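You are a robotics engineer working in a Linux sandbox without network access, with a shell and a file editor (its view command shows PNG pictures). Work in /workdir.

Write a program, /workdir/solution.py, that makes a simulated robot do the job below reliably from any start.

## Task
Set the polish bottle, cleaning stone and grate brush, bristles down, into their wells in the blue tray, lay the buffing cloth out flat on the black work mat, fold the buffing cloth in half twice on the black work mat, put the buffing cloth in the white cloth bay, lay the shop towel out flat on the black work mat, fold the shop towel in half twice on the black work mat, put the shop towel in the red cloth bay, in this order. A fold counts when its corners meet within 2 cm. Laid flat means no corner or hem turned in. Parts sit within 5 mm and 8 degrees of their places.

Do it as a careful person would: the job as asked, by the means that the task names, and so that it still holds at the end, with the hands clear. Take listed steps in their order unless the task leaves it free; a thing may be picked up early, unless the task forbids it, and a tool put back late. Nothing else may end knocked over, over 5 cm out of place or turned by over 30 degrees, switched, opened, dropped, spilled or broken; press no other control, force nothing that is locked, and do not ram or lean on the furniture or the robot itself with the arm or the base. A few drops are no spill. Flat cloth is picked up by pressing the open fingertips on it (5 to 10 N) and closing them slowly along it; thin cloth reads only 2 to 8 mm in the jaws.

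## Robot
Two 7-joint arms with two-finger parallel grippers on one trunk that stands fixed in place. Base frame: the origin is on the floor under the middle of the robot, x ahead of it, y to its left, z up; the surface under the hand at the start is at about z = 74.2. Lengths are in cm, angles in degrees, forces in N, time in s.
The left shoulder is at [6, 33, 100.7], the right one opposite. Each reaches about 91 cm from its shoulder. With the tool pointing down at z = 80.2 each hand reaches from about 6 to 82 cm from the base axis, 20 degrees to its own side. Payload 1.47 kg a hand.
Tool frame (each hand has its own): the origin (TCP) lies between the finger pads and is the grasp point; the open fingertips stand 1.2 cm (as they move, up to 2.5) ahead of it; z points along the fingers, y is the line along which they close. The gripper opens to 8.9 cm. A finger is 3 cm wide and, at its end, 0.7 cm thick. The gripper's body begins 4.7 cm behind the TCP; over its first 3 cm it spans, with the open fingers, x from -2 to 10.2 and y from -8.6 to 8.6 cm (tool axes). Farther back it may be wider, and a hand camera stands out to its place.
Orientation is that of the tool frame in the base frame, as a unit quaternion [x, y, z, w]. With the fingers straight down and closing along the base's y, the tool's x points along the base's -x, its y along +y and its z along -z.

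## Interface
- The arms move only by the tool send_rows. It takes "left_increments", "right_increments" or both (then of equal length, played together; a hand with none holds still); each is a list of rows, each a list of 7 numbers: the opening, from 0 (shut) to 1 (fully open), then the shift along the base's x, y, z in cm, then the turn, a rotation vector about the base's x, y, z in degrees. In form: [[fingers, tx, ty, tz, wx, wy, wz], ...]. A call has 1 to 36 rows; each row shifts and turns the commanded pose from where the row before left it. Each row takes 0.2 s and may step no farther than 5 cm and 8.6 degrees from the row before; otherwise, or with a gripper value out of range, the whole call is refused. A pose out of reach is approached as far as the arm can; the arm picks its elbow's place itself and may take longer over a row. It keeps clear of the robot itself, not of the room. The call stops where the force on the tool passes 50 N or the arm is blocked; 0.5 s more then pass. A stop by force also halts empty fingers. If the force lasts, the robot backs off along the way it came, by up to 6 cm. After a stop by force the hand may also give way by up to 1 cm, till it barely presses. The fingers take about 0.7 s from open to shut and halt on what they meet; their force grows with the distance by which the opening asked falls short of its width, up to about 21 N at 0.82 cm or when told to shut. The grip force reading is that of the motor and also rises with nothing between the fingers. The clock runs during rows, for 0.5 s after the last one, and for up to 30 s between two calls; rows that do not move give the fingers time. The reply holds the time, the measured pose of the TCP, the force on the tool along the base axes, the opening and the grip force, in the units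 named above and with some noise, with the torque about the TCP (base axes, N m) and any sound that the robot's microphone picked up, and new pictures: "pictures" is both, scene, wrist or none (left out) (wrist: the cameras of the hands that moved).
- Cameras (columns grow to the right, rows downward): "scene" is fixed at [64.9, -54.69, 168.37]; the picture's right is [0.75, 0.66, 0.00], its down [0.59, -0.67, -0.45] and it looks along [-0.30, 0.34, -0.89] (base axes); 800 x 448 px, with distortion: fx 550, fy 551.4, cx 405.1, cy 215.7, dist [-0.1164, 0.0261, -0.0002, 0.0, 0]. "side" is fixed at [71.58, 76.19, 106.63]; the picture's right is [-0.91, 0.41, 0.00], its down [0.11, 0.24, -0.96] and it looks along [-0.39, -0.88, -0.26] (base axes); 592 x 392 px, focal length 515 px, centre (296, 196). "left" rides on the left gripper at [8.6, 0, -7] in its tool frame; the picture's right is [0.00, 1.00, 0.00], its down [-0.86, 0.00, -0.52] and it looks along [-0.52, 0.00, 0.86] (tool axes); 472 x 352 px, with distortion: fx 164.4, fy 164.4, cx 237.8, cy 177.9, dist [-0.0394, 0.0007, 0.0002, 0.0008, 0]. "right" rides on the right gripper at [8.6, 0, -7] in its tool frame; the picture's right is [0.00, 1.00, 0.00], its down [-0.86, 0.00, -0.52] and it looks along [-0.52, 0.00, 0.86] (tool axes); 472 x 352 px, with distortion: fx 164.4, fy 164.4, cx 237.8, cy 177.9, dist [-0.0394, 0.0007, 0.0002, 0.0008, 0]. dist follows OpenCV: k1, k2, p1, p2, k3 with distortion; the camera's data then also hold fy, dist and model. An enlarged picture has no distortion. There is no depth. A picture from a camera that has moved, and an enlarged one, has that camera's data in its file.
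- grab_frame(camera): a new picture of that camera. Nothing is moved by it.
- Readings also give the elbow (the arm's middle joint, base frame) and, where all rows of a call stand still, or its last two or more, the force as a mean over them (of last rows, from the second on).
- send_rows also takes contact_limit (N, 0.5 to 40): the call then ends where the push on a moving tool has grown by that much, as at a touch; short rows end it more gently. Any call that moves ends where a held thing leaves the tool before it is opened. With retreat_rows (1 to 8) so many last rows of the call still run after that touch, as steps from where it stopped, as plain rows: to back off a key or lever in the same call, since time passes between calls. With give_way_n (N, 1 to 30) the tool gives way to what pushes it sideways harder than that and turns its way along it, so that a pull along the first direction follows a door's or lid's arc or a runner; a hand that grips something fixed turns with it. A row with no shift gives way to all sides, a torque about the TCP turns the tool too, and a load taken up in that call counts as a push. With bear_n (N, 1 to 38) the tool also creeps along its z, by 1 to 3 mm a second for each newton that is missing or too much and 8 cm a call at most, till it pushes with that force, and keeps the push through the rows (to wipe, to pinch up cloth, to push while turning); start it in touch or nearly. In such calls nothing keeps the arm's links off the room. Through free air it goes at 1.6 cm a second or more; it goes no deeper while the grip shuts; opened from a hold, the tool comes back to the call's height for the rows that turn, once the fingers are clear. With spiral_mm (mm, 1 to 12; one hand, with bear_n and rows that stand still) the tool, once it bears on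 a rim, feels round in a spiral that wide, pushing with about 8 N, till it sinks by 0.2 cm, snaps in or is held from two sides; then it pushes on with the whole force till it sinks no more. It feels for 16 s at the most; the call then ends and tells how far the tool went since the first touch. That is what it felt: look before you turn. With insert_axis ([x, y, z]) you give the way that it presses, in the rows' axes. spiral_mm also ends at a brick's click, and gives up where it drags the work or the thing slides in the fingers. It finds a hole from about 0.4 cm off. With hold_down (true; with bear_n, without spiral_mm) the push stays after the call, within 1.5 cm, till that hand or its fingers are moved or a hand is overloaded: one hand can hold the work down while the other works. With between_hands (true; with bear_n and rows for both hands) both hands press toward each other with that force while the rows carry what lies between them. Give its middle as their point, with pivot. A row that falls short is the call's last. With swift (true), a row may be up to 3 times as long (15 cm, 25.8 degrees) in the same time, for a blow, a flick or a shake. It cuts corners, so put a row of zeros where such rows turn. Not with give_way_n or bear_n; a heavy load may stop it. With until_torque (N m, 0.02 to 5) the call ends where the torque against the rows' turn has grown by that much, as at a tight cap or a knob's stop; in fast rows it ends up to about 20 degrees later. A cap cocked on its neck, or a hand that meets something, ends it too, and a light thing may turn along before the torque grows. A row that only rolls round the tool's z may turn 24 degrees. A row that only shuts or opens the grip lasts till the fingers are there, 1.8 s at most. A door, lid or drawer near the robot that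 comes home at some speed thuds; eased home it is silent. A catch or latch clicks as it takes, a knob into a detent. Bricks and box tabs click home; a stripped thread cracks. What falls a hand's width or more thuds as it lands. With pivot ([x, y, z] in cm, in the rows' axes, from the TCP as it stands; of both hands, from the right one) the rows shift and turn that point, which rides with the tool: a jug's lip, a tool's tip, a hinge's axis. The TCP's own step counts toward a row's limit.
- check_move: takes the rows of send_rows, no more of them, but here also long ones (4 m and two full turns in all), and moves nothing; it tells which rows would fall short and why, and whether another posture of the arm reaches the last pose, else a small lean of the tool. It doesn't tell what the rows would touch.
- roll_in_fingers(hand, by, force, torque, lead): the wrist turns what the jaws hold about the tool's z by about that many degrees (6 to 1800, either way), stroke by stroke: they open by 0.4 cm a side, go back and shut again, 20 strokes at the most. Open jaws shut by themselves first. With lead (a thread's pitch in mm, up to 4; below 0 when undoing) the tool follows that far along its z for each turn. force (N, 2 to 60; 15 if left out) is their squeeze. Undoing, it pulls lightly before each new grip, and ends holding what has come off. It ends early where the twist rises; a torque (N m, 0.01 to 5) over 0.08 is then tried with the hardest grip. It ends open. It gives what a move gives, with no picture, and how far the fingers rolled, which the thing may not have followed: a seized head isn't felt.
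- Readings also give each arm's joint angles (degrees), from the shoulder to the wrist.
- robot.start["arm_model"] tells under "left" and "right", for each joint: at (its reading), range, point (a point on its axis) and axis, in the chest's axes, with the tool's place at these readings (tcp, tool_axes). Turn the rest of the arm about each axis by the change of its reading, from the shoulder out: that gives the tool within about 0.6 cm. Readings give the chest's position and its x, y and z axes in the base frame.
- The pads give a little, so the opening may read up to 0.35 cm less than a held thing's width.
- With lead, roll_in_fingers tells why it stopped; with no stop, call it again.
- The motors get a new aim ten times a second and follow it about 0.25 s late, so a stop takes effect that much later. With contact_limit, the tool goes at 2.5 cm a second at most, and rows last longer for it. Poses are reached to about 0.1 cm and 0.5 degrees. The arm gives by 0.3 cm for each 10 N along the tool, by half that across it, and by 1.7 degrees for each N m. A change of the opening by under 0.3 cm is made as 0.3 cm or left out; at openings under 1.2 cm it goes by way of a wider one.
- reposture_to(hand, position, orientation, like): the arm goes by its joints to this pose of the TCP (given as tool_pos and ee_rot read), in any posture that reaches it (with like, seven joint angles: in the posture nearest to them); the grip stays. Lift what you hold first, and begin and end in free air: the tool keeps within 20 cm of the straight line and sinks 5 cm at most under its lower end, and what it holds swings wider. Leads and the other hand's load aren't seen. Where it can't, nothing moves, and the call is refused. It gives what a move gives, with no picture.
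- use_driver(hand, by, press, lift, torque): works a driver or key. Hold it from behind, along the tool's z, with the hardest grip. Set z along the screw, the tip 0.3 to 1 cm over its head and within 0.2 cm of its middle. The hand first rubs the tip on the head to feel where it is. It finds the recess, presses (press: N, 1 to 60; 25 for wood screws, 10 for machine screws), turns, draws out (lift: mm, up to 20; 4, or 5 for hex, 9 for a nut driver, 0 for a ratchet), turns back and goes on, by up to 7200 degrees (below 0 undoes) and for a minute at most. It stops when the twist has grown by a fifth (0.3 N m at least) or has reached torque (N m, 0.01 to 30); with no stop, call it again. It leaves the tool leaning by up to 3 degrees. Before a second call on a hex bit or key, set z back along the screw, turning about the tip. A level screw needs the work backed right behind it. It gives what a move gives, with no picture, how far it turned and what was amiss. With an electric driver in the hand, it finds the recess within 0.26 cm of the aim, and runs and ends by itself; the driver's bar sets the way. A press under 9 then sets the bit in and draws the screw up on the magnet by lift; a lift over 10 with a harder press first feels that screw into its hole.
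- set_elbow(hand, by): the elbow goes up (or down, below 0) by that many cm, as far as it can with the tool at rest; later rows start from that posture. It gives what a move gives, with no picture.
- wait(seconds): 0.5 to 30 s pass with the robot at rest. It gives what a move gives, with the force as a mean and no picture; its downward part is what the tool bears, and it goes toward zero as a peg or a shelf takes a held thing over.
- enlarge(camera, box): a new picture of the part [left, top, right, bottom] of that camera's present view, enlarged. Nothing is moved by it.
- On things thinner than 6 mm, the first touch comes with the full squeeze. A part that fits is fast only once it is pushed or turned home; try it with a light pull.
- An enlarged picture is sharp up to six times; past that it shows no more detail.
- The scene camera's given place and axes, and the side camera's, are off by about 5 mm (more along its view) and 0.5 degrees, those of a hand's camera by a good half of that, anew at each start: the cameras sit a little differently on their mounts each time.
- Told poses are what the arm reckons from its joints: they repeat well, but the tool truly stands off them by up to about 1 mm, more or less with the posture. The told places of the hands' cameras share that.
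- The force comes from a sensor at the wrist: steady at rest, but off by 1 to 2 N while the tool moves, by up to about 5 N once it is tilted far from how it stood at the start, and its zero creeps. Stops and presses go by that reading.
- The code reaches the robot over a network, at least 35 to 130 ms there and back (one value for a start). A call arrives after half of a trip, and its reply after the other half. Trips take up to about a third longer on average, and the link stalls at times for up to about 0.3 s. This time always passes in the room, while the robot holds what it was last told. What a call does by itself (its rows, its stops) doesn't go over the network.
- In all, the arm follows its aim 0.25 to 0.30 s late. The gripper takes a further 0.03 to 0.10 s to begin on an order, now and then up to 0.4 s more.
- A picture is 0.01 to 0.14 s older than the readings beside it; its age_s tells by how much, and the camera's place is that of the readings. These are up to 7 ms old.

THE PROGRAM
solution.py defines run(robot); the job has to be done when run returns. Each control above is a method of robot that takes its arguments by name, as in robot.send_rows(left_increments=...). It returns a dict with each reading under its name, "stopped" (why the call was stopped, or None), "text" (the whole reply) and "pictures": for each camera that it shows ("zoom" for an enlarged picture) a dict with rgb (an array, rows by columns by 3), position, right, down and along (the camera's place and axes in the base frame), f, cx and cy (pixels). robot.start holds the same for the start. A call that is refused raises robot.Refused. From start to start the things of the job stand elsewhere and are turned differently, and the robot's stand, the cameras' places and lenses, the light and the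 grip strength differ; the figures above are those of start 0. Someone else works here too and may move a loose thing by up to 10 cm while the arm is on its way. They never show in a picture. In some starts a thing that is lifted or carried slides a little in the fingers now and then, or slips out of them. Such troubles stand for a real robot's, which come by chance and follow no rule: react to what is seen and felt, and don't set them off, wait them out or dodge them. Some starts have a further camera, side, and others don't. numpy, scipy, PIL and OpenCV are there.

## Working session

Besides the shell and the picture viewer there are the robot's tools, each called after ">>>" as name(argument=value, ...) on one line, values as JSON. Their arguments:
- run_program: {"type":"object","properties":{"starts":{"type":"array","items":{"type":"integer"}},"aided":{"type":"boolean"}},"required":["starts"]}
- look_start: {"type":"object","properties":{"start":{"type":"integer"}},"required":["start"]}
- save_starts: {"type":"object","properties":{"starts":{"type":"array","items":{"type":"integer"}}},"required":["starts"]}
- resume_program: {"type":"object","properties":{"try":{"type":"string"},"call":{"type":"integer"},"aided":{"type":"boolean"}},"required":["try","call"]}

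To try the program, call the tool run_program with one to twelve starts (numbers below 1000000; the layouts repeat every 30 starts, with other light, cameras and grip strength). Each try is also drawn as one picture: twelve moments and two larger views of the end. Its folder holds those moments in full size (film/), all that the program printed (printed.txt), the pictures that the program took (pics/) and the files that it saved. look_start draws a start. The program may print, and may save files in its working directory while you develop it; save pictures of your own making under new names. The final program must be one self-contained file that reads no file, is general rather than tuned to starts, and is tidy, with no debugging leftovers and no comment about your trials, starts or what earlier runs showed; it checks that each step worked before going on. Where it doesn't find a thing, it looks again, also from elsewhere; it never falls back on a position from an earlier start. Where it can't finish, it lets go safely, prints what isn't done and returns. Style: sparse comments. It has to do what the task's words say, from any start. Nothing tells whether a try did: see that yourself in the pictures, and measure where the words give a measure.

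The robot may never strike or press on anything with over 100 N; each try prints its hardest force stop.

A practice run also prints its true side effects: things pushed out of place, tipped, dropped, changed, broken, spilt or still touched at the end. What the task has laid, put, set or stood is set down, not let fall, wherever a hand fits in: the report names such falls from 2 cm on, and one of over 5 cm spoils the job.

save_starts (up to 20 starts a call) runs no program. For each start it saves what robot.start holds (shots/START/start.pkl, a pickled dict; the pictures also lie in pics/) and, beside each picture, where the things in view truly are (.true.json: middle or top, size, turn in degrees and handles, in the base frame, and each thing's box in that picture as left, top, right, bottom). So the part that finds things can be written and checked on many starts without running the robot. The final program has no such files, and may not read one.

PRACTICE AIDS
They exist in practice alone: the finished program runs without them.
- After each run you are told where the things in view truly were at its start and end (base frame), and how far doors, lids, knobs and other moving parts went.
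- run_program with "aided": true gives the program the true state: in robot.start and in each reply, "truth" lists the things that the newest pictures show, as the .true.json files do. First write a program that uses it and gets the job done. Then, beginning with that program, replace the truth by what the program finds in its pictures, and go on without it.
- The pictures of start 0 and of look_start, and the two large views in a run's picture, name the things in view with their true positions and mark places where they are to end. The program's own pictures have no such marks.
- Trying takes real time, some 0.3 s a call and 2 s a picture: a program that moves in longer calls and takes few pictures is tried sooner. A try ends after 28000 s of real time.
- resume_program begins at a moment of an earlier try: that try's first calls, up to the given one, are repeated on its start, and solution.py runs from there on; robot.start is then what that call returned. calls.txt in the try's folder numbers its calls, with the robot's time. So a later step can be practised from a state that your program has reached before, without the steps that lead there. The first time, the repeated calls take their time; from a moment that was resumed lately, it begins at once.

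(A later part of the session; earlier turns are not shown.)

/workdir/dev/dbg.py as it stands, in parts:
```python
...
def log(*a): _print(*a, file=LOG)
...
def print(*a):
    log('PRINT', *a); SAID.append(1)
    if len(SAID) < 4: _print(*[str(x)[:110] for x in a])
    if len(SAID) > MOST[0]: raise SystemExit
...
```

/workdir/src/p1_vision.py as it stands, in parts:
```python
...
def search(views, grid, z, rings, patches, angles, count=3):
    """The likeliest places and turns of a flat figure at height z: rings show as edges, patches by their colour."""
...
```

```bash
cd /workdir; ls runs | tail -30 | tr '\n' ' '; for s in 2 12 18; do echo "=== $s"; awk '/pack \(shop/{p=1} p' runs/098_start$s/log.txt | awk '/RESULT green flat/{q=1} q' | head -75 | grep -v STATE | cut -c1-230; done | head -150
```

```text
098_start5 098_start6 098_start7 099_start0 099_start10 099_start12 099_start16 099_start17 099_start18 099_start19 099_start25 099_start26 099_start3 099_start6 099_start9 100_start18 101_start18 102_start1 102_start11 102_start13 102_start14 102_start15 102_start2 102_start20 102_start21 102_start4 102_start5 102_start7 102_start8 103_start18 === 2
RESULT green flat #258 open 0.99 top 75.0 [[32.8,18.1,74.3],[34.3,-9.7,74.6],[61.7,-8.9,74.3],[60.9,18.7,74.3]]
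RESULT   seen area 753 sides [27.6 27.8 28.5 28.1] gaps [0.2 0.2 0.3 0.2] corners [[34.0,-9.9],[61.7,-9.3],[61.2,18.5],[32.8,18.2]]
first_fold (shop towel [area 753 corners [[34.0, -9.9], [61.7, -9.3], [61.2, 18.5], [32.8, 18.2]] sides [27.64 27.78 28.47 28.1 ] gaps [0.23 0.25 0.28 0.24]])
learn (shop towel [area 753 corners [[34.0, -9.9], [61.7, -9.3], [61.2, 18.5], [32.8, 18.2]] sides [27.64 27.78 28.47 28.1 ] gaps [0.23 0.25 0.28 0.24]])
   #259 t443.5 send  l [59.25  7.83 91.94] F[-0.1, 0.2, 0.8] op 0.0 gf 22.9 ey 25 j7 114 J[27, 25, -2, 91, 1] r [ 59.6  -15.87  92.07] F[-0.2, -0.1, 0.6] op 0.0 gf 22.5 ey -28 j7 -74 J[22, 20, -4, 99, 2] 
   #260 look right
   #261 zoom right
CLOSE2 green flat right 261 [61.68, -9.27] [[1.0, 0.022], [0.033, -0.999]]
   #262 look left
   #263 zoom left
CLOSE2 green flat left 263 [61.24, 18.51] [[1.0, 0.022], [-0.016, 1.0]]
   #264 t445.6 send  r [ 35.85 -16.4   91.93] F[0.0, -0.6, 0.1] op 0.0 gf 22.2 ey -36 j7 -60 J[30, -22, -1, 147, -1] 
   #265 look right
   #266 zoom right
CLOSE2 green flat right 266 [34.05, -9.91] [[-0.999, -0.054], [0.033, -0.999]]
crimp (shop towel [area 753 corners [[34.0, -9.9], [61.7, -9.3], [61.2, 18.5], [32.8, 18.2]] sides [27.64 27.78 28.47 28.1 ] gaps [0.23 0.25 0.28 0.24]])
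   #267 t448.9 send  r [35.8  -7.88 81.85] F[-0.2, -0.2, 0.2] op 0.0 gf 22.6 ey -30 j7 -142 J[45, 0, -5, 145, 0] 
pinch ({right:[[35.75 -9.86] yaw 2]})
   #268 t449.8 send  r [35.79 -9.81 77.49] F[0.4, -0.5, 0.3] op 2.99 gf 0.0 ey -28 j7 -148 J[43, 5, -5, 149, 5] 
   #269 t451.0 send  r [35.68 -9.7  76.93] F[0.1, -0.4, 0.2] op 2.99 gf 0.0 ey -28 j7 -148 J[43, 6, -5, 149, 4] 
   #270 t454.4 send {'bear_n': 6} r [35.82 -8.56 76.83] F[1.1, -1.4, 4.0] op 0.65 gf 0.1 ey -27 j7 -149 J[43, 7, -4, 148, 6] 
   #271 t455.4 send  r [35.68 -8.61 76.85] F[1.1, -0.5, 1.1] op 0.68 gf 0.1 ey -27 j7 -149 J[43, 7, -4, 148, 6] 
   #272 t456.8 send  r [35.68 -8.61 76.86] F[0.3, -0.2, 0.3] op 0.15 gf 23.5 ey -27 j7 -149 J[43, 7, -4, 148, 6] 
   #273 zoom right
      true [[32.7,17.9,74.3],[34.7,-8.6,75.5],[61.5,-9.1,74.3],[60.8,18.6,74.3]] d [26.6 26.8 27.7 28.1 39.5 37.7] open 0.99 top 75.5
RESULT   hook curl op 0.15 0.0 gf 23.5
   #274 t458.2 send  r [35.72 -8.98 83.96] F[-0.1, -0.8, -0.3] op 1.77 gf 0.1 ey -31 j7 -142 J[43, -4, -4, 145, -1] 
aim (shop towel [area 753 corners [[34.0, -9.9], [61.7, -9.3], [61.2, 18.5], [32.8, 18.2]] sides [27.64 27.78 28.47 28.1 ] gaps [0.23 0.25 0.28 0.24]] )
   #275 t461.3 send  l [60.   16.71 85.91] F[-0.1, -0.3, 0.3] op 0.0 gf 22.7 ey 27 j7 107 J[21, 25, -5, 103, 2] r [60.43 -7.51 86.03] F[0.1, 0.0, 0.5] op 1.77 gf 0.0 ey -22 j7 -73 J[38, 32, -16, 92, 10] 
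   #276 look right
      true [[32.7,17.9,74.3],[34.1,-9.2,75.0],[61.5,-9.1,74.3],[60.8,18.6,74.3]] d [27.1 27.4 27.7 28.1 39.5 38.6] open 1.0 top 75.0
   #277 look left
 -> aim {right:[[61.5 -7.6] yaw -89] left:[[61.05 16.76] yaw 271]}
pinch ({right:[[61.5 -7.6] yaw -89] left:[[61.05 16.76] yaw 271]})
   #278 t462.8 send  l [60.05 16.76 77.34] F[0.0, -0.1, 0.2] op 4.61 gf 0.1 ey 26 j7 106 J[20, 33, -4, 104, 4] r [60.52 -7.73 77.26] F[0.1, -0.5, -0.1] op 4.56 gf 0.1 ey -21 j7 -74 J[36, 40, -13, 94, 12] 
   #279 t463.9 send  l [60.15 16.77 76.7 ] F[-0.2, 0.0, 0.8] op 4.61 gf 0.1 ey 26 j7 105 J[20, 34, -4, 104, 4] r [60.57 -7.61 76.79] F[0.0, -0.3, -0.1] op 4.56 gf 0.0 ey -21 j7 -74 J[36, 41, -13, 94, 12] 
   #280 t466.9 send {'bear_n': 6} l [58.46 16.7  76.86] F[1.3, 0.0, 3.9] op 0.59 gf 0.7 ey 26 j7 105 J[21, 32, -4, 107, 4] r [58.89 -7.59 76.83] F[1.3, -1.2, 4.4] op 0.59 gf 1.0 ey -21 j7 -73 J[36, 39, -12, 96, 12] 
   #281 t467.9 send  l [58.28 16.72 76.87] F[1.6, 0.0, 1.8] op 0.56 gf 0.0 ey 26 j7 105 J[21, 32, -4, 107, 4] r [58.73 -7.63 76.81] F[1.4, -0.7, 1.7] op 0.56 gf 0.1 ey -21 j7 -73 J[36, 39, -12, 96, 12] 
   #282 t468.8 send  l [58.28 16.71 76.85] F[0.5, -0.4, 2.9] op 0.24 gf 27.7 ey 26 j7 105 J[21, 32, -4, 107, 4] r [58.68 -7.58 76.79] F[0.6, -0.9, 2.8] op 0.24 gf 28.0 ey -21 j7 -73 J[36, 39, -12, 96, 12] 
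   #283 t469.9 send  l [56.71 16.76 79.7 ] F[0.2, -0.3, 0.3] op 0.24 gf 28.0 ey 27 j7 106 J[21, 26, -4, 111, 4] r [57.09 -7.61 79.68] F[0.2, -0.7, 0.2] op 0.24 gf 27.4 ey -22 j7 -72 J[37, 34, -13, 100, 11] 
tighten (1.50)
   #284 t471.5 send {'contact_limit': 2} l [56.75 16.92 79.78] F[0.0, -1.5, 0.5] op 0.24 gf 28.2 ey 27 j7 106 J[21, 26, -4, 111, 4] r [57.15 -7.82 79.72] F[-0.1, 1.0, 0.0] op 0.24 gf 28.1 ey -22 j7 -72 J[37, 33, -13, 100, 11] 5 (r
   #285 t472.5 send  l [56.74 16.89 79.77] F[-0.1, -1.3, 0.2] op 0.24 gf 27.4 ey 27 j7 106 J[21, 26, -4, 111, 4] r [57.16 -7.83 79.72] F[0.1, 0.9, -0.1] op 0.24 gf 28.0 ey -22 j7 -72 J[37, 33, -13, 100, 11] 
 -> tighten 12.36
   #286 t476.2 send  l [35.01 16.57 78.23] F[0.4, -1.1, 0.0] op 0.24 gf 27.7 ey 32 j7 148 J[24, -6, 5, 164, -26] r [36.99 -8.04 78.31] F[0.4, 0.4, 0.2] op 0.24 gf 27.6 ey -28 j7 -36 J[51, 4, -12, 151, -21] 
   #287 t480.1 send  l [31.2  16.44 82.06] F[-0.1, 0.0, -0.5] op 2.4 gf 0.1 ey 35 j7 129 J[33, -17, 1, 162, 0] r [33.14 -8.22 82.  ] F[0.1, -0.8, -0.3] op 2.45 gf 0.0 ey -31 j7 -51 J[49, -4, -6, 150, -1] 
inspect (shop towel)
   #288 t482.4 send  l [40.65 16.43 93.97] F[0.1, 0.4, 0.1] op 2.4 gf 0.0 ey 35 j7 117 J[32, -15, -6, 137, -2] r [40.67 -7.51 93.96] F[-0.3, -0.6, 0.0] op 2.45 gf 0.1 ey -32 j7 -53 J[49, -6, -12, 128, -1] 
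   #289 look left
      true [[32.8,18.0,74.3],[34.1,-9.4,74.4],[34.0,-9.6,75.6],[32.8,18.3,75.4]] d [27.4  1.2 27.9  1.1 27.7 27.7] open 0.51 top 75.8
   #290 look right
 -> inspect [area 394 corners [[33.6, -10.0], [47.9, -9.9], [46.9, 18.1], [32.4, 18.1]] sides [14.34 28.05 14.54 28.12] gaps [0.15 0.29 0.4  0.46]]
RESULT green fold1 #290 [-0.1,-0.2,1.2] [0.0,0.3,1.1] max 1.2
RESULT   seen area 394 sides [14.3 28.1 14.5 28.1] gaps [0.1 0.3 0.4 0.5] corners [[33.6,-10.0],[47.9,-9.9],[46.9,18.1],[32.4,18.1]]
true_up (shop towel [area 394 corners [[33.6, -10.0], [47.9, -9.9], [46.9, 18.1], [32.4, 18.1]] sides [14.34 28.05 14.54 28.12] gaps [0.15 0.29 0.4  0.46]])
   #291 t484.5 send  l [34.85  7.7  92.01] F[0.4, 0.1, 0.3] op 2.4 gf 0.0 ey 34 j7 130 J[37, -13, 4, 139, 1] r [ 36.03 -16.47  92.06] F[-0.1, -0.7, 0.0] op 2.45 gf 0.1 ey -38 j7 -56 J[44, -22, -14, 146, -7] 
   #292 look right
   #293 zoom right
CLOSE2 green fold1 right 293 [34.05, -9.91] [[-0.999, -0.033], [0.011, -1.0]]
   #294 look left
   #295 zoom left
CLOSE2 green fold1 left 295 [32.77, 18.15] [[-0.999, -0.033], [0.011, 1.0]]
RESULT   weave 2 score [0.26 0.25] err None guess-c [0.1,0.5]
RESULT   weave 3 score [0.23 0.23] err None guess-c [0.0,0.2]
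 -> true_up False
second_fold (shop towel [area 394 corners [[33.6, -10.0], [47.9, -9.9], [46.9, 18.1], [32.4, 18.1]] sides [14.34 28.05 14.54 28.12] gaps [0.15 0.29 0.4  0.46]])
aim (shop towel [area 394 corners [[33.6, -10.0], [47.9, -9.9], [46.9, 18.1], [32.4, 18.1]] sides [14.34 28.05 14.54 28.12] gaps [0.15 0.29 0.4  0.46]] )
   #296 t487.7 send  r [ 35.78 -10.32  85.97] F[0.0, -0.6, 0.4] op 2.45 gf 0.0 ey -34 j7 -140 J[60, -9, -22, 145, -5] 
   #297 look right
 -> aim {right:[[35.74 -9.49] yaw 1]}
pinch ({right:[[35.74 -9.49] yaw 1]})
   #298 t488.9 send  r [35.74 -9.53 77.55] F[0.2, -0.5, 0.5] op 2.96 gf 0.1 ey -27 j7 -152 J[60, 5, -22, 149, 11] 
   #299 t490.1 send  r [35.76 -9.36 76.96] F[0.4, -0.5, 0.4] op 2.96 gf 0.7 ey -27 j7 -152 J[61, 7, -22, 149, 11] 
=== 12
RESULT green flat #265 open 1.0 top 75.5 [[34.9,13.6,74.3],[35.2,-14.0,74.6],[63.3,-14.1,74.3],[62.9,13.7,74.3]]
RESULT   seen area 757 sides [28.3 27.9 28.5 27.8] gaps [0.1 0.3 0.5 0.2] corners [[35.0,-14.2],[63.3,-14.4],[63.3,13.6],[34.8,13.6]]
first_fold (shop towel [area 757 corners [[35.0, -14.2], [63.3, -14.4], [63.3, 13.6], [34.8, 13.6]] sides [28.35 27.92 28.51 27.77] gaps [0.15 0.35 0.47 0.16]])
learn (shop towel [area 757 corners [[35.0, -14.2], [63.3, -14.4], [63.3, 13.6], [34.8, 13.6]] sides [28.35 27.92 28.51 27.77] gaps [0.15 0.35 0.47 0.16]])
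   #266 t461.0 send  l [61.37  3.09 92.1 ] F[0.0, -0.3, -0.3] op 0.0 gf 17.3 ey 24 j7 121 J[22, 34, 9, 78, -5] r [ 61.3  -20.91  92.03] F[0.3, 0.4, 0.2] op 0.0 gf 17.4 ey -29 j7 -79 J[17, 21, -6, 98, 2] 
   #267 look right
   #268 zoom right
CLOSE2 green flat right 268 [63.32, -14.35] [[1.0, -0.0], [-0.005, -1.0]]
   #269 look left
   #270 zoom left
CLOSE2 green flat left 270 [63.32, 13.57] [[1.0, -0.0], [0.005, 1.0]]
   #271 t463.9 send  r [ 37.09 -20.84  92.08] F[0.2, 0.3, 0.2] op 0.0 gf 17.4 ey -36 j7 -68 J[24, -24, -2, 148, -1] 
   #272 look right
   #273 zoom right
CLOSE2 green flat right 273 [34.97, -14.17] [[-1.0, -0.005], [-0.005, -1.0]]
crimp (shop towel [area 757 corners [[35.0, -14.2], [63.3, -14.4], [63.3, 13.6], [34.8, 13.6]] sides [28.35 27.92 28.51 27.77] gaps [0.15 0.35 0.47 0.16]])
   #274 t467.2 send  r [ 36.71 -12.16  81.83] F[0.5, 0.8, 0.3] op 0.0 gf 17.2 ey -31 j7 -145 J[41, -3, -7, 148, -1] 
pinch ({right:[[ 36.67 -14.18] yaw -0]})
   #275 t468.2 send  r [ 36.66 -14.08  77.39] F[0.2, 0.4, 0.2] op 2.99 gf 0.0 ey -29 j7 -152 J[40, 2, -8, 153, 4] 
   #276 t469.4 send  r [ 36.64 -14.04  76.92] F[0.1, 0.4, 0.0] op 2.99 gf 0.1 ey -29 j7 -154 J[40, 4, -8, 152, 6] 
   #277 t472.4 send {'bear_n': 6} r [ 36.76 -12.96  76.88] F[0.0, -2.4, 3.9] op 0.84 gf 3.1 ey -29 j7 -152 J[40, 4, -7, 152, 6] 
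   #278 t473.5 send  r [ 36.74 -12.92  76.92] F[0.9, -1.3, 2.7] op 0.75 gf 1.1 ey -29 j7 -152 J[40, 4, -7, 152, 6] 
   #279 t474.5 send  r [ 36.84 -12.59  77.18] F[1.2, 2.5, 6.2] op 0.2 gf 13.4 ey -29 j7 -152 J[40, 4, -7, 151, 6] 
   #280 zoom right
      true [[34.9,13.6,74.3],[35.5,-12.6,75.3],[63.0,-14.2,74.3],[62.9,13.7,74.3]] d [26.2 27.6 27.9 28.  39.5 38. ] open 0.99 top 75.6
RESULT   hook curl op 0.2 0.0 gf 13.4
   #281 t476.0 send  r [ 36.65 -13.34  83.66] F[0.3, 0.5, 0.2] op 1.8 gf 0.0 ey -32 j7 -146 J[40, -7, -7, 148, -2] 
aim (shop towel [area 757 corners [[35.0, -14.2], [63.3, -14.4], [63.3, 13.6], [34.8, 13.6]] sides [28.35 27.92 28.51 27.77] gaps [0.15 0.35 0.47 0.16]] )
   #282 t479.8 send  l [61.81 11.76 85.84] F[-0.2, -0.4, -0.1] op 0.0 gf 16.8 ey 27 j7 114 J[15, 31, 7, 93, -4] r [ 62.06 -12.64  86.  ] F[-0.2, 0.1, 0.0] op 1.8 gf 0.0 ey -23 j7 -77 J[34, 32, -17, 93, 11] 
   #283 look right
      true [[34.9,13.6,74.3],[35.4,-13.4,75.1],[63.0,-14.2,74.3],[62.9,13.7,74.3]] d [27.  27.6 27.9 28.  39.5 38.6] open 1.0 top 75.5
   #284 look left
 -> aim {right:[[ 63.02 -12.8 ] yaw -90] left:[[62.87 11.75] yaw 270]}
pinch ({right:[[ 63.02 -12.8 ] yaw -90] left:[[62.87 11.75] yaw 270]})
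   #285 t482.1 send  l [62.02 11.76 77.52] F[-0.2, -0.3, -0.2] op 4.55 gf 0.1 ey 26 j7 114 J[16, 39, 6, 94, -5] r [ 62.06 -12.78  77.41] F[0.1, 0.1, 0.1] op 4.55 gf 0.0 ey -22 j7 -78 J[32, 39, -14, 95, 12] 
   #286 t484.1 send  l [61.85 11.77 76.67] F[-0.1, -0.1, -0.1] op 4.55 gf 0.0 ey 26 j7 113 J[16, 40, 6, 95, -4] r [ 62.1  -12.8   76.69] F[0.5, 0.4, 1.0] op 4.55 gf 0.4 ey -22 j7 -79 J[31, 40, -14, 95, 13] 
   #287 t487.1 send {'bear_n': 6} l [60.18 11.71 76.76] F[0.8, -0.2, 3.7] op 0.72 gf 0.3 ey 26 j7 114 J[16, 38, 6, 98, -4] r [ 60.29 -12.8   76.86] F[1.2, 0.1, 5.0] op 0.64 gf 0.9 ey -22 j7 -78 J[32, 38, -14, 98, 12] 
   #288 t488.2 send  l [59.99 11.75 76.74] F[1.2, -0.8, 1.6] op 0.67 gf 0.1 ey 26 j7 114 J[16, 38, 6, 98, -4] r [ 60.16 -12.85  76.85] F[1.8, 0.7, 2.5] op 0.61 gf 0.0 ey -22 j7 -78 J[32, 38, -14, 99, 12] 
   #289 t489.2 send  l [60.   11.74 76.72] F[0.6, -0.7, 2.5] op 0.23 gf 19.0 ey 26 j7 114 J[16, 38, 6, 98, -4] r [ 60.13 -12.85  76.86] F[0.7, 0.6, 0.7] op 0.23 gf 20.9 ey -22 j7 -78 J[32, 38, -13, 99, 12] 
   #290 t490.2 send  l [58.4  11.72 79.62] F[0.0, -0.4, -0.5] op 0.23 gf 19.4 ey 27 j7 114 J[16, 32, 6, 102, -4] r [ 58.53 -12.84  79.76] F[0.3, 0.4, -0.1] op 0.23 gf 20.9 ey -23 j7 -77 J[33, 32, -14, 103, 11] 
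tighten (1.50)
   #291 t491.7 send {'contact_limit': 2} l [58.45 11.86 79.7 ] F[-0.4, -2.1, 0.1] op 0.23 gf 19.1 ey 27 j7 114 J[16, 32, 6, 102, -3] r [ 58.61 -12.99  79.85] F[0.2, 2.0, 0.0] op 0.23 gf 21.8 ey -23 j7 -77 J[33, 32, -14, 103, 11] 5
   #292 t493.5 send  l [58.45 11.85 79.56] F[-0.5, -1.2, 0.2] op 0.23 gf 19.4 ey 27 j7 114 J[16, 32, 6, 102, -3] r [ 58.61 -12.95  79.84] F[0.3, 1.2, -0.1] op 0.23 gf 20.9 ey -23 j7 -77 J[33, 32, -14, 103, 11] 
 -> tighten 12.40
   #293 t497.3 send  l [37.08 12.06 78.26] F[0.6, -0.4, -0.5] op 0.23 gf 18.8 ey 30 j7 150 J[23, 1, 10, 156, -26] r [ 37.84 -12.71  78.25] F[0.3, 0.5, 0.1] op 0.23 gf 20.6 ey -30 j7 -37 J[44, 1, -12, 156, -24] 
   #294 t501.2 send  l [33.21 12.09 82.03] F[0.2, -0.5, -0.1] op 2.41 gf 0.1 ey 32 j7 128 J[26, -9, 13, 154, 3] r [ 34.04 -12.69  82.06] F[0.0, 0.2, 0.1] op 2.41 gf 0.0 ey -33 j7 -54 J[45, -8, -9, 153, -2] 
inspect (shop towel)
   #295 t503.0 send  l [42.25 11.77 94.02] F[0.1, -0.5, -0.1] op 2.41 gf 0.2 ey 32 j7 119 J[22, -8, 8, 130, 2] r [ 42.18 -12.26  93.89] F[0.2, 0.3, 0.1] op 2.41 gf 0.0 ey -33 j7 -59 J[45, -8, -15, 130, -2] 
   #296 look left
      true [[35.0,13.6,74.3],[35.4,-13.7,74.5],[36.2,-13.8,75.9],[36.1,13.7,75.9]] d [27.3  1.6 27.5  1.9 27.5 27.4] open 0.51 top 76.0
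   #297 look right
 -> inspect [area 385 corners [[35.3, -14.0], [49.3, -14.8], [48.9, 13.6], [34.8, 13.8]] sides [14.03 28.42 14.11 27.84] gaps [0.25 0.46 0.48 0.25]]
RESULT green fold1 #297 [0.8,-0.1,1.4] [1.1,0.1,1.6] max 1.9
RESULT   seen area 385 sides [14.  28.4 14.1 27.8] gaps [0.2 0.5 0.5 0.2] corners [[35.3,-14.0],[49.3,-14.8],[48.9,13.6],[34.8,13.8]]
true_up (shop towel [area 385 corners [[35.3, -14.0], [49.3, -14.8], [48.9, 13.6], [34.8, 13.8]] sides [14.03 28.42 14.11 27.84] gaps [0.25 0.46 0.48 0.25]])
   #298 t504.5 send  l [36.75  3.02 91.96] F[-0.5, -0.3, -0.5] op 2.41 gf 0.0 ey 30 j7 133 J[27, -5, 17, 130, 2] r [ 37.05 -20.75  92.03] F[0.5, 0.0, 0.0] op 2.41 gf 0.1 ey -39 j7 -61 J[39, -25, -17, 148, -9] 
   #299 look right
   #300 zoom right
CLOSE2 green fold1 right 300 [34.97, -14.17] [[-1.0, -0.017], [-0.054, -0.999]]
   #301 look left
   #302 zoom left
CLOSE2 green fold1 left 302 [34.81, 13.59] [[-1.0, -0.017], [0.032, 0.999]]
RESULT   weave 2 score [0.24 0.23] err None guess-c [0.4,0.5]
RESULT   weave 3 score [0.2  0.18] err None guess-c [0.2,-0.0]
   #303 t506.5 send  l [39.46 10.3  84.08] F[-0.1, -0.5, -0.2] op 2.41 gf 0.0 ey 30 j7 124 J[22, -1, 12, 141, 0] r [ 39.89 -10.25  84.01] F[0.3, 0.3, 0.1] op 2.41 gf 0.1 ey -30 j7 -56 J[46, 0, -12, 140, 0] 
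   #304 t508.3 send  l [39.44 10.23 77.01] F[-0.3, -0.3, -0.1] op 0.0 gf 17.2 ey 28 j7 128 J[23, 10, 11, 143, -5] r [ 39.93 -10.26  77.16] F[0.4, 0.3, 0.3] op 0.0 gf 16.4 ey -26 j7 -59 J[45, 11, -10, 142, 4] 
   #305 t510.1 send {'bear_n': 3} l [37.98 10.06 76.83] F[1.5, -0.8, 3.5] op 0.0 gf 17.1 ey 28 j7 130 J[24, 9, 11, 145, -5] r [ 38.53 -10.54  76.9 ] F[2.0, 0.5, 3.2] op 0.0 gf 16.5 ey -27 j7 -58 J[45, 9, -10, 145, 3] 
   #306 t511.3 send  l [37.85 10.14 79.76] F[-0.4, -0.1, -0.5] op 0.0 gf 16.7 ey 29 j7 128 J[24, 4, 12, 145, -2] r [ 38.33 -10.7   79.77] F[0.0, 0.1, -0.2] op 0.0 gf 16.3 ey -29 j7 -56 J[45, 4, -10, 145, 1] 
 -> true_up True
inspect (shop towel)
   #307 t513.0 send  l [41.81 11.56 94.07] F[-0.5, -0.3, -0.1] op 0.0 gf 17.4 ey 32 j7 119 J[21, -8, 9, 130, 2] r [ 41.81 -12.45  94.05] F[0.7, 0.0, 0.3] op 0.0 gf 16.4 ey -34 j7 -59 J[42, -9, -12, 131, -2] 
   #308 look left
      true [[35.0,13.6,74.3],[35.4,-13.7,74.3],[34.1,-13.9,75.4],[33.7,13.1,75.4]] d [27.3  1.7 27.   1.8 27.5 26.9] open 0.51 top 75.9
=== 18
RESULT green flat #250 open 1.0 top 75.5 [[35.1,13.5,74.3],[35.5,-14.2,74.6],[63.6,-14.1,74.3],[63.3,13.6,74.3]]
```

```bash
cd /workdir; cat > dev/cm.py <<'E'
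import sys, glob, re, ast, numpy as np
for run in sys.argv[2].split(','):
  for d in sorted(glob.glob(f'/workdir/runs/{run}_*'), key=lambda d: int(d.split('start')[1])):
    cur, st, out, last = None, 0, [], None
    for l in open(d + '/log.txt'):
        if l.startswith('pack ('): cur = 'yellow' if 'buffing' in l else 'green'; st = 0
        if cur != sys.argv[1]: continue
        if l.strip().startswith('true [['): last = np.array(ast.literal_eval(l.split()[1])); top = l.split()[-1]
        if l.startswith('crimp') and st == 0: st = 1; base = last[1].copy(); out.append(f'z0 {base[2] - 74.3:.1f}')
        if st == 1 and l.startswith(' -> aim'): st = 2; out.append(f'crimped {(last[1] - base - (0, 0, 74.3 - base[2])).round(1)} top {top}')
        if st == 2 and l.startswith('second_fold'): st = 3; out.append(f'folded {(last[1] - base - (0, 0, 74.3 - base[2])).round(1)} c2 {(last[2] - last[1]).round(1)}'); b2 = last.copy()
        if st == 3 and 'bear_n' in l: out.append('F' + re.search(r'F(\[.*?\])', l)[1] + ' z' + l.split(']')[0].split()[-1] + ' op' + re.search(r'op (\S+)', l)[1])
        if st == 3 and l.startswith('RESULT   hook right'): st = 4; out.append(f'R{l.split()[4]} c1 {(last[1] - b2[1]).round(1)} c2 {(last[2] - b2[2]).round(1)}')
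    if out: print(run, d.split('start')[1].rjust(2), *out)
E
python3 dev/cm.py yellow 098,099,102 | cut -c1-200; echo; python3 dev/cm.py green 097,098,102 | cut -c1-200
```

```text
098  2 z0 0.0 crimped [0.2 0.1 0. ] top 74.7 folded [ 0.7 -0.1  0. ] c2 [-0.2  0.2  1.2] F[0.6, -3.2, 4.5] z76.77 op0.56 R0.41 c1 [0.1 3.3 0. ] c2 [-0.3  3.  -0.8]
098  5 z0 0.0 crimped [0.1 0.  0. ] top 74.7 folded [0.6 0.  0. ] c2 [-0.3  0.2  1.2] F[0.0, -1.8, 4.4] z76.79 op0.68 R0.34 c1 [-0.1  3.1  0. ] c2 [-0.6  2.8 -0.8]
098  6 z0 0.0 crimped [0.1 0.  0. ] top 75.0 folded [0.6 0.  0. ] c2 [-0.2  0.2  1.3] F[-0.6, -5.5, 9.5] z76.79 op0.72 R0.36 c1 [0.  3.2 0. ] c2 [-0.5  2.9 -0.8]
098  7 z0 0.0 crimped [0.1 0.  0. ] top 74.7 folded [0.2 0.  0. ] c2 [-0.2  0.2  1.2] F[-0.2, -3.3, 5.4] z76.79 op0.63 R0.37 c1 [0.1 3.  0. ] c2 [-0.4  2.7 -0.8]
098 11 z0 0.0 crimped [0.  0.1 0. ] top 75.0 folded [0.4 0.1 0. ] c2 [-0.2  0.   1.2] F[-0.4, -3.3, 5.9] z76.83 op0.59 R0.37 c1 [0.1 3.  0. ] c2 [-0.5  3.  -0.9]
098 12 z0 0.0 crimped [0.1 0.  0. ] top 74.8 folded [ 0.4 -0.1  0. ] c2 [-0.1  0.2  1.2] F[-0.2, -3.1, 6.0] z76.81 op0.61 R0.41 c1 [0.  3.1 0. ] c2 [-0.3  2.8 -0.8]
098 15 z0 0.0 crimped [0.2 0.  0. ] top 74.8 folded [ 0.4 -0.1  0. ] c2 [-0.3  0.5  1.2] F[-2.1, -5.1, 12.2] z76.74 op0.56 R0.35 c1 [0.1 3.3 0. ] c2 [-0.3  2.7 -0.7]
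098 16 z0 0.0 crimped [0.1 0.  0. ] top 74.7 folded [ 0.6 -0.1  0. ] c2 [-0.5  0.6  1.2] F[-0.4, -1.7, 5.1] z76.82 op0.72 R0.4 c1 [0.  3.2 0. ] c2 [-0.5  2.5 -0.7]
098 17 z0 0.0 crimped [0.1 0.1 0. ] top 74.7 folded [0.4 0.1 0. ] c2 [-0.4  0.3  1.2] F[-1.6, -3.8, 9.7] z76.74 op0.61 R0.36 c1 [0.1 3.  0. ] c2 [-0.4  2.6 -0.8]
098 18 z0 0.0 crimped [0.1 0.1 0. ] top 74.8 folded [0.5 0.  0. ] c2 [-0.5  0.3  1.2] F[-0.2, -3.1, 5.5] z76.81 op0.63 R0.35 c1 [0.  3.2 0. ] c2 [-0.4  2.8 -0.8]
098 20 z0 0.0 crimped [0. 0. 0.] top 74.9 folded [0.5 0.  0. ] c2 [-0.3  0.7  1.4] F[-0.3, -1.9, 3.1] z76.79 op0.65 R0.34 c1 [0.1 3.2 0. ] c2 [-0.6  2.5 -0.9]
098 21 z0 0.0 crimped [0.2 0.  0. ] top 74.8 folded [ 0.7 -0.1  0. ] c2 [-0.5  0.2  1.2] F[1.1, -3.2, 5.9] z76.8 op0.68 R0.36 c1 [0.  3.2 0. ] c2 [-0.4  2.9 -0.8]
099  0 z0 0.0 crimped [0.1 0.  0. ] top 74.7 folded [ 0.8 -0.1  0. ] c2 [-0.2  0.8  1.2] F[0.2, -1.2, 4.3] z76.76 op0.77 R0.32 c1 [0.1 3.1 0.1] c2 [1.1 2.  0.9]
099  3 z0 0.0 crimped [0.2 0.  0. ] top 74.8 folded [ 0.8 -0.1  0. ] c2 [-0.6  0.9  1.3] F[-0.3, -3.1, 6.0] z76.81 op0.56 R0.28 c1 [0.1 3.1 0. ] c2 [0.1 2.1 1.2]
099  6 z0 0.0 crimped [0.1 0.  0. ] top 74.7 folded [0.6 0.  0. ] c2 [-0.2  0.1  1.2] F[0.0, -4.3, 7.1] z76.8 op1.0 R0.79 c1 [0.2 2.9 0. ] c2 [0.2 3.3 1.3]
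099  9 z0 0.0 crimped [0.1 0.  0. ] top 74.8 folded [0.4 0.  0. ] c2 [-0.8  0.2  1.2] F[-0.7, -1.8, 3.6] z76.77 op0.52 R0.39 c1 [0.2 2.9 0. ] c2 [-0.4  2.8 -0.7]
099 10 z0 0.0 crimped [ 0.2 -0.1  0. ] top 74.7 folded [ 1.  -0.2  0. ] c2 [-0.6  0.7  1.2] F[-0.6, -3.8, 8.1] z76.76 op0.59 R0.4 c1 [0.  3.2 0. ] c2 [-0.4  2.4 -0.8]
099 12 z0 0.0 crimped [0.1 0.  0. ] top 74.7 folded [ 0.7 -0.1  0. ] c2 [-0.6  0.8  1.2] F[-1.1, -2.9, 6.2] z76.82 op0.67 R0.41 c1 [0.2 3.2 0. ] c2 [-0.2  2.4 -0.7]
099 16 z0 0.0 crimped [0.1 0.1 0. ] top 74.8 folded [0.9 0.  0. ] c2 [-0.6  0.6  1.2] F[0.6, -2.2, 4.4] z76.87 op0.72 R0.4 c1 [0.1 3.2 0. ] c2 [-0.5  2.5 -0.8]
099 17 z0 0.0 crimped [0.2 0.1 0. ] top 74.8 folded [0.3 0.  0. ] c2 [0.  0.4 1.5] F[0.0, -2.0, 4.4] z76.78 op0.68 R0.4 c1 [0.2 3.1 0. ] c2 [-0.3  2.2  0.1]
099 18 z0 0.0 crimped [0.2 0.1 0. ] top 74.8 folded [0.7 0.  0. ] c2 [-0.2  0.2  1.2] F[0.0, -4.0, 7.6] z76.81 op0.59 R0.35 c1 [ 0.1  3.2 -0.1] c2 [-0.3  3.  -0.9]
099 19 z0 0.0 crimped [0. 0. 0.] top 74.8 folded [0.4 0.  0. ] c2 [-0.1  0.5  1.6] F[-0.2, -1.0, 1.7] z76.86 op0.64 R0.2 c1 [0.5 1.  0.1] c2 [2.2 2.4 0.1]
099 25 z0 0.0 crimped [0.2 0.  0. ] top 74.7 folded [ 0.7 -0.1  0. ] c2 [-0.6  0.9  1.3] F[-0.9, -2.5, 6.4] z76.77 op0.67 R0.3 c1 [0.2 3.  0. ] c2 [0.1 2.1 1.1]
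099 26 z0 0.0 crimped [0.2 0.  0. ] top 74.8 folded [0.5 0.  0. ] c2 [-0.2  0.4  1.2] F[0.2, -1.3, 4.7] z76.77 op0.56 R0.35 c1 [0.1 3.1 0.1] c2 [-0.4  2.6 -0.7]
102  1 z0 0.0 crimped [0.2 0.5 0. ] top 74.7 folded [0.4 0.2 0. ] c2 [-0.3  0.1  1.2] F[0.1, -0.1, 0.6] z76.86 op0.62 R0.16 c1 [0.2 1.  0. ] c2 [0.  1.7 0.1]
102  4 z0 0.0 crimped [0.  0.3 0. ] top 74.7 folded [0.4 0.1 0. ] c2 [0.1 0.  1.2] F[-1.9, -3.4, 8.3] z76.67 op0.66 R0.35 c1 [0.2 3.1 0. ] c2 [-0.6  3.  -0.7]
102  5 z0 0.0 crimped [0.2 0.7 0. ] top 74.7 folded [0.5 0.5 0. ] c2 [-0.3 -0.3  1.2] F[0.0, 0.1, 1.0] z76.92 op0.76 R0.15 c1 [-0.1  0.6  0. ] c2 [-0.1  2.7 -1.2]
102  7 z0 0.0 crimped [0.2 0.6 0. ] top 74.8 folded [0.5 0.3 0. ] c2 [-0.1 -0.2  1.2] F[-0.4, -2.6, 4.7] z76.89 op0.7 R0.15 c1 [0.1 0.8 0. ] c2 [-0.6  1.8 -0.4]
102  8 z0 0.0 crimped [0.  0.1 0. ] top 74.9 folded [0.5 0.  0. ] c2 [-0.1  0.2  1.2] F[0.7, -2.4, 4.8] z76.77 op0.65 R0.36 c1 [0.1 3.1 0. ] c2 [-0.2  2.9 -0.7]
102 11 z0 0.0 crimped [0.1 0.6 0. ] top 74.9 folded [0.5 0.2 0. ] c2 [-0.1 -0.2  1.2] F[-1.1, -2.9, 6.1] z76.9 op0.7 R0.18 c1 [-0.1  0.8 -0.1] c2 [ 0.2  2.1 -0.4]
102 13 z0 0.0 crimped [0.2 0.4 0. ] top 74.9 folded [0.6 0.1 0. ] c2 [-0.2  0.   1.2] F[0.6, -0.2, 2.3] z76.89 op0.59 R0.17 c1 [0.1 0.8 0. ] c2 [ 0.2  1.9 -0.5]
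102 14 z0 0.0 crimped [0.1 0.2 0. ] top 74.8 folded [0.4 0.1 0. ] c2 [-0.3  0.   1.2] F[-1.3, -3.7, 8.2] z76.79 op0.53 R0.2 c1 [ 0.4  2.4 -0.1] c2 [-0.3  2.9 -1.2]
102 15 z0 0.0 crimped [0.2 0.6 0. ] top 75.0 folded [0.5 0.2 0. ] c2 [-0.2  0.1  1.3] F[0.3, -0.1, 1.5] z76.85 op0.56 R0.16 c1 [0.  0.7 0. ] c2 [ 0.3  1.7 -0.1]
102 20 z0 0.0 crimped [0.  0.5 0. ] top 74.7 folded [0.3 0.2 0. ] c2 [0.  0.  1.2] F[0.4, -0.1, 1.0] z76.89 op0.57 R0.0 c1 [0.2 0.4 0. ] c2 [ 0.   1.  -1.1]
102 21 z0 0.0 crimped [0.1 0.2 0. ] top 74.9 folded [0.7 0.1 0. ] c2 [-0.4  0.3  1.2] F[0.9, -2.9, 5.2] z76.81 op0.76 R0.36 c1 [0.1 3.2 0. ] c2 [0.4 2.7 0.3]

097  0 z0 0.3 crimped [0.2 0.1 0.2] top 74.8 folded [0.3 0.  0. ] c2 [-0.4  0.   1.2] F[-0.6, -2.1, 4.1] z76.82 op0.64 R0.35 c1 [2.  2.7 1.6] c2 [0.6 2.8 1.3]
097  1 z0 0.3 crimped [0.1 0.2 0.2] top 75.4 folded [0.3 0.1 0.1] c2 [-0.6  0.6  1.3] F[-0.2, -4.5, 6.5] z76.87 op0.97 R0.31 c1 [1.  2.8 1.9] c2 [0.4 2.3 1.3]
097  3 z0 0.3 crimped [0.1 0.1 0.3] top 75.0 folded [0.3 0.  0. ] c2 [-0.5  0.2  1.3] F[-0.4, -4.6, 6.7] z76.88 op1.16 R1.08 c1 [0.7 3.3 1.3] c2 [-0.4  2.3 -0.3]
097  8 z0 0.2 crimped [0.1 0.2 0.2] top 75.7 folded [0.2 0.  0.1] c2 [-0.8  0.2  1.3] F[0.4, -3.8, 5.1] z76.88 op1.12 R1.09 c1 [0.7 2.6 1.6] c2 [0.4 3.  1.5]
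097  9 z0 0.3 crimped [0.1 0.2 0.3] top 75.3 folded [0.1 0.1 0.1] c2 [-0.1 -0.1  1.1] F[0.0, -1.8, 3.2] z76.86 op0.99 R0.88 c1 [1.1 2.6 2. ] c2 [0.2 3.1 1.5]
097 10 z0 0.3 crimped [0.1 0.2 0.2] top 75.6 folded [0.1 0.1 0.1] c2 [-0.2  0.3  1.4] F[-1.3, -3.8, 6.3] z76.84 op1.23 R1.08 c1 [0.8 2.6 1.2] c2 [ 0.5  3.1 -0.9]
097 13 z0 0.4 crimped [0.1 0.1 0.3] top 75.4 folded [0.2 0.  0.2] c2 [-1.   0.6  1.2] F[0.2, -1.6, 3.9] z76.87 op0.59 R0.4 c1 [1.2 2.7 1.8] c2 [1.  2.3 1.6]
097 14 z0 0.3 crimped [0.2 0.3 0.3] top 75.2 folded [0.1 0.2 0.2] c2 [-0.4 -0.1  1. ] F[-1.1, -3.5, 5.9] z76.89 op0.96 R0.33 c1 [0.6 2.5 1.7] c2 [0.6 2.7 1.4]
097 16 z0 0.3 crimped [0.2 0.1 0.2] top 74.7 folded [0.3 0.  0.1] c2 [-0.6  0.   1.2] F[0.2, -1.4, 3.5] z76.91 op1.04 R0.84 c1 [0.9 2.5 1.7] c2 [0.3 3.1 1.3]
097 19 z0 0.3 crimped [0.1 0.1 0.2] top 75.6 folded [0.3 0.  0.1] c2 [-0.6  0.4  1.4] F[-0.9, -3.7, 5.1] z76.8 op1.12 R0.99 c1 [0.6 2.7 1.2] c2 [0.4 2.6 1.4]
097 26 z0 0.3 crimped [0.2 0.1 0.4] top 74.7 folded [0.3 0.  0.1] c2 [-0.7  0.2  1.2] F[-0.5, -3.9, 7.1] z76.84 op1.15 R1.08 c1 [0.7 3.2 1.2] c2 [ 0.6  3.1 -0.6]
098  2 z0 0.3 crimped [-0.2  0.5  0.7] top 75.0 folded [-0.2  0.3  0.1] c2 [-0.1 -0.2  1.2] F[0.0, -3.0, 4.9] z76.84 op0.44 R0.24 c1 [0.4 1.1 1.2] c2 [-0.1  1.4  0. ]
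098  5 z0 0.3 crimped [-0.1  0.4  0.6] top 74.9 folded [0.  0.3 0.1] c2 [-0.2 -0.1  1.3] F[-0.4, -1.2, 5.4] z76.85 op0.42 R0.23 c1 [0.3 1.1 1.2] c2 [-0.4  1.2  0. ]
098  6 z0 0.4 crimped [-0.1  0.6  0.7] top 75.6 folded [-0.3  0.3  0.2] c2 [ 0.6 -0.8  1.3] F[-1.0, -4.4, 6.8] z76.86 op0.55 R0.2 c1 [ 0.2  0.  -0.3] c2 [-0.3  1.1 -0.3]
098  7 z0 0.3 crimped [-0.1  0.4  0.7] top 75.4 folded [0.  0.2 0.1] c2 [-0.3  0.1  1.2] F[-0.9, -3.0, 6.7] z76.83 op1.18 R0.7 c1 [0.4 0.9 1. ] c2 [-0.1  1.1 -0.1]
098 11 z0 0.3 crimped [-0.3  0.6  0.6] top 74.9 folded [-0.2  0.3  0.2] c2 [ 0.1 -0.1  1.2] F[0.7, -2.7, 5.5] z76.96 op0.78 R0.22 c1 [0.5 1.  1. ] c2 [ 0.   1.2 -0.2]
098 12 z0 0.3 crimped [0.2 0.6 0.8] top 75.5 folded [0.2 0.3 0. ] c2 [-1.3 -0.2  1.1] F[-0.6, -2.9, 6.3] z76.92 op0.93 R0.23 c1 [0.  0.2 0.1] c2 [ 0.2  1.1 -0.2]
098 15 z0 0.3 crimped [-0.1  0.5  0.7] top 75.4 folded [0.1 0.3 0.2] c2 [-0.2  0.2  1.2] F[1.6, -3.3, 6.3] z76.85 op0.8 R0.24 c1 [0.4 1.1 0.8] c2 [ 0.2  1.  -0.1]
098 17 z0 0.3 crimped [0.2 0.2 0.7] top 75.0 folded [ 0.3 -0.1  0.2] c2 [-0.6  0.2  1.2] F[0.5, -0.4, 4.4] z76.87 op0.83 R0.83 c1 [0.3 1.  1. ] c2 [ 0.   1.4 -0.1]
098 18 z0 0.3 crimped [0.  0.5 0.7] top 75.3 folded [-0.1  0.3  0.1] c2 [0.7 0.1 1.5] F[0.4, -1.0, 4.6] z76.96 op0.73 R0.0 c1 [0. 0. 0.] c2 [ 0.6  1.1 -1.4]
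098 20 z0 0.3 crimped [0.1 0.4 0.7] top 75.8 folded [0.  0.3 0.2] c2 [-0.2 -0.1  1.2] F[-3.9, -4.6, 14.8] z76.83 op0.65 R0.23 c1 [0.4 1.1 1. ] c2 [-0.1  1.3 -0.1]
098 21 z0 0.3 crimped [-0.1  0.6  0.7] top 75.6 folded [0.1 0.3 0.1] c2 [-0.7  0.   1.1] F[-0.1, -1.9, 4.8] z76.9 op0.97 R0.25 c1 [0.5 1.1 1.1] c2 [0.4 1.2 0. ]
102  4 z0 0.3 crimped [-0.1  0.4  0.6] top 75.0 folded [-0.2  0.3  0.4] c2 [0.5 0.  0.9] F[-5.8, -5.7, 18.1] z76.77 op0.53 R0.21 c1 [ 0.2  0.7 -0.4] c2 [-0.1  1.2 -0.1]
102  8 z0 0.4 crimped [-0.1  0.5  0.8] top 75.1 folded [-0.2  0.3  0.1] c2 [ 0.1 -1.2  0.4] F[-0.2, -3.2, 6.2] z76.86 op0.88 R0.23 c1 [ 0.   0.  -0.1] c2 [0.  1.1 0.6]
102 14 z0 0.4 crimped [-0.1  0.4  0.7] top 75.3 folded [-0.4  0.1  0. ] c2 [ 0.  -1.6  0.3] F[-1.6, -3.9, 8.6] z77.01 op0.69 R0.2 c1 [0. 0. 0.] c2 [0.1 0.8 0.8]
102 21 z0 0.3 crimped [0.  0.4 0.7] top 75.0 folded [0.2 0.1 0.1] c2 [-0.5  0.1  1.3] F[0.6, -2.4, 5.6] z76.9 op0.58 R0.25 c1 [0.4 1.2 1.2] c2 [-0.3  1.2 -0.1]
```

```bash
cd /workdir; python3 dev/cm.py green 099 | cut -c1-200; diff <(sed -n '/def crimp/,/def smooth_off/p' dev/p6_097.py) <(sed -n '/def crimp/,/def smooth_off/p' dev/p6_099.py); sed -n '/def crimp/,/def smooth_off/p' dev/p6_097.py;  for r in 090 091 092 093 094 095; do ls -d runs/${r}_* | wc -l; done
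```

```text
099  0 z0 0.2 crimped [0.2 0.4 0.2] top 76.5 folded [0.5 0.2 0.1] c2 [-0.2  0.5  1.4] F[0.4, -2.3, 3.8] z76.84 op0.7 R0.29 c1 [0.2 2.1 1.2] c2 [-0.7  1.6  0. ]
099  3 z0 0.3 crimped [0.1 0.1 0.3] top 75.6 folded [0.3 0.1 0.2] c2 [-0.5  0.9  1.2] F[-0.7, -3.5, 5.8] z76.92 op1.04 R0.24 c1 [0.5 2.1 0.9] c2 [-0.2  1.3 -0.1]
099  6 z0 0.3 crimped [0.  0.2 0.3] top 74.8 folded [0.  0.1 0. ] c2 [-0.3  0.3  1.3] F[-1.0, -4.8, 6.0] z76.89 op0.79 R0.24 c1 [0.7 2.3 1.3] c2 [ 0.6  2.1 -0.1]
099  9 z0 0.3 crimped [0.1 0.1 0.3] top 74.9 folded [0.1 0.  0.2] c2 [-0.3  0.4  1.2] F[-3.3, -4.9, 8.3] z76.87 op0.57 R0.29 c1 [0.  2.3 1. ] c2 [-0.6  2.   0. ]
099 10 z0 0.3 crimped [0.  0.1 0.3] top 75.1 folded [0.1 0.1 0.4] c2 [ 0.2 -0.6  0.7] F[0.8, -5.3, 7.4] z76.9 op0.68 R0.24 c1 [ 0.1  1.4 -0.4] c2 [-0.1  2.3 -0.7]
099 12 z0 0.3 crimped [0.1 0.1 0.2] top 75.6 folded [0.6 0.1 0.3] c2 [-1.1  1.   1. ] F[0.3, -2.8, 4.8] z76.9 op0.72 R0.23 c1 [0.9 2.  0.7] c2 [-0.5  0.9  0.2]
099 16 z0 0.3 crimped [0.1 0.1 0.3] top 74.8 folded [0.3 0.  0.1] c2 [-0.8  0.6  1.2] F[0.3, -2.9, 4.1] z76.93 op0.72 R0.25 c1 [0.8 2.2 1. ] c2 [-0.2  1.6  0.2]
099 18 z0 0.4 crimped [0.  0.2 0.3] top 75.5 folded [0.2 0.1 0.2] c2 [-0.6  0.2  1.4] F[-0.1, -2.8, 5.2] z76.88 op0.73 R0.28 c1 [0.3 2.2 1. ] c2 [ 0.   2.  -0.5]
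099 19 z0 0.3 crimped [0.1 0.1 0.3] top 74.8 folded [0.1 0.1 0.1] c2 [-0.6  0.3  1.3] F[-1.6, -8.9, 11.9] z76.79 op0.71 R0.28 c1 [0.5 2.  1.1] c2 [ 0.1  1.8 -0.2]
099 25 z0 0.4 crimped [0.1 0.  0.3] top 75.6 folded [ 0.4 -0.1  0.3] c2 [-0.6  0.4  1.3] F[-1.7, -4.5, 7.6] z76.82 op0.89 R0.3 c1 [0.6 2.2 1. ] c2 [-0.8  1.9 -0.1]
099 26 z0 0.3 crimped [0.  0.1 0.3] top 74.9 folded [0.2 0.1 0.1] c2 [-0.4  0.2  1.3] F[-0.1, -1.1, 3.3] z76.92 op0.63 R0.24 c1 [0.9 2.2 0.9] c2 [ 0.   2.  -0.1]
3,4c3,4
<         grip = self.corner_grip(sheet, 0, 0, 0)
<         wide, narrow = (grip.pose(width, 0, LONG_BITE, .1, 1) for width in (2.8, 2.8 - TUNE['crimp']))
---
>         grip, bite = self.corner_grip(sheet, 0, 0, 0), self.cloth.bite
>         over, wide, narrow = (grip.pose(width, 0, bite, height, 1) for width, height in ((bite - .6, .8), (bite - .6, .1), (bite * .35, .1)))
6c6
<         self.go('right', grip.pose(2.8, 0, LONG_BITE, .8, 1), dict(wide, rows=3))
---
>         self.go('right', over, dict(wide, rows=3))
8c8
<         self.go('right', dict(by=1.5 * UP, width=1.8, rows=2), dict(z=84), may_empty=True)
---
>         self.go('right', dict(by=vec(grip.out * .4, 1.5), width=1.8, rows=2), dict(z=84), may_empty=True)
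    def crimp(self, sheet):
        """Leaves a slight ridge by the near right corner, so that this layer will later rise in the pinch with the one above."""
        grip = self.corner_grip(sheet, 0, 0, 0)
        wide, narrow = (grip.pose(width, 0, LONG_BITE, .1, 1) for width in (2.8, 2.8 - TUNE['crimp']))
        self.fly({'right': (wide['to'] + 5 * UP, grip.yaw)}, 86)
        self.go('right', grip.pose(2.8, 0, LONG_BITE, .8, 1), dict(wide, rows=3))
        self.go('right', dict(rows=3), dict(by=(narrow['to'] - wide['to']) * (1, 1, 0), width=narrow['width'], rows=5), bear_n=6, may_empty=True)
        self.go('right', dict(by=1.5 * UP, width=1.8, rows=2), dict(z=84), may_empty=True)

    def smooth_off(self, ahead, strokes):
1
1
8
1
1
1
```

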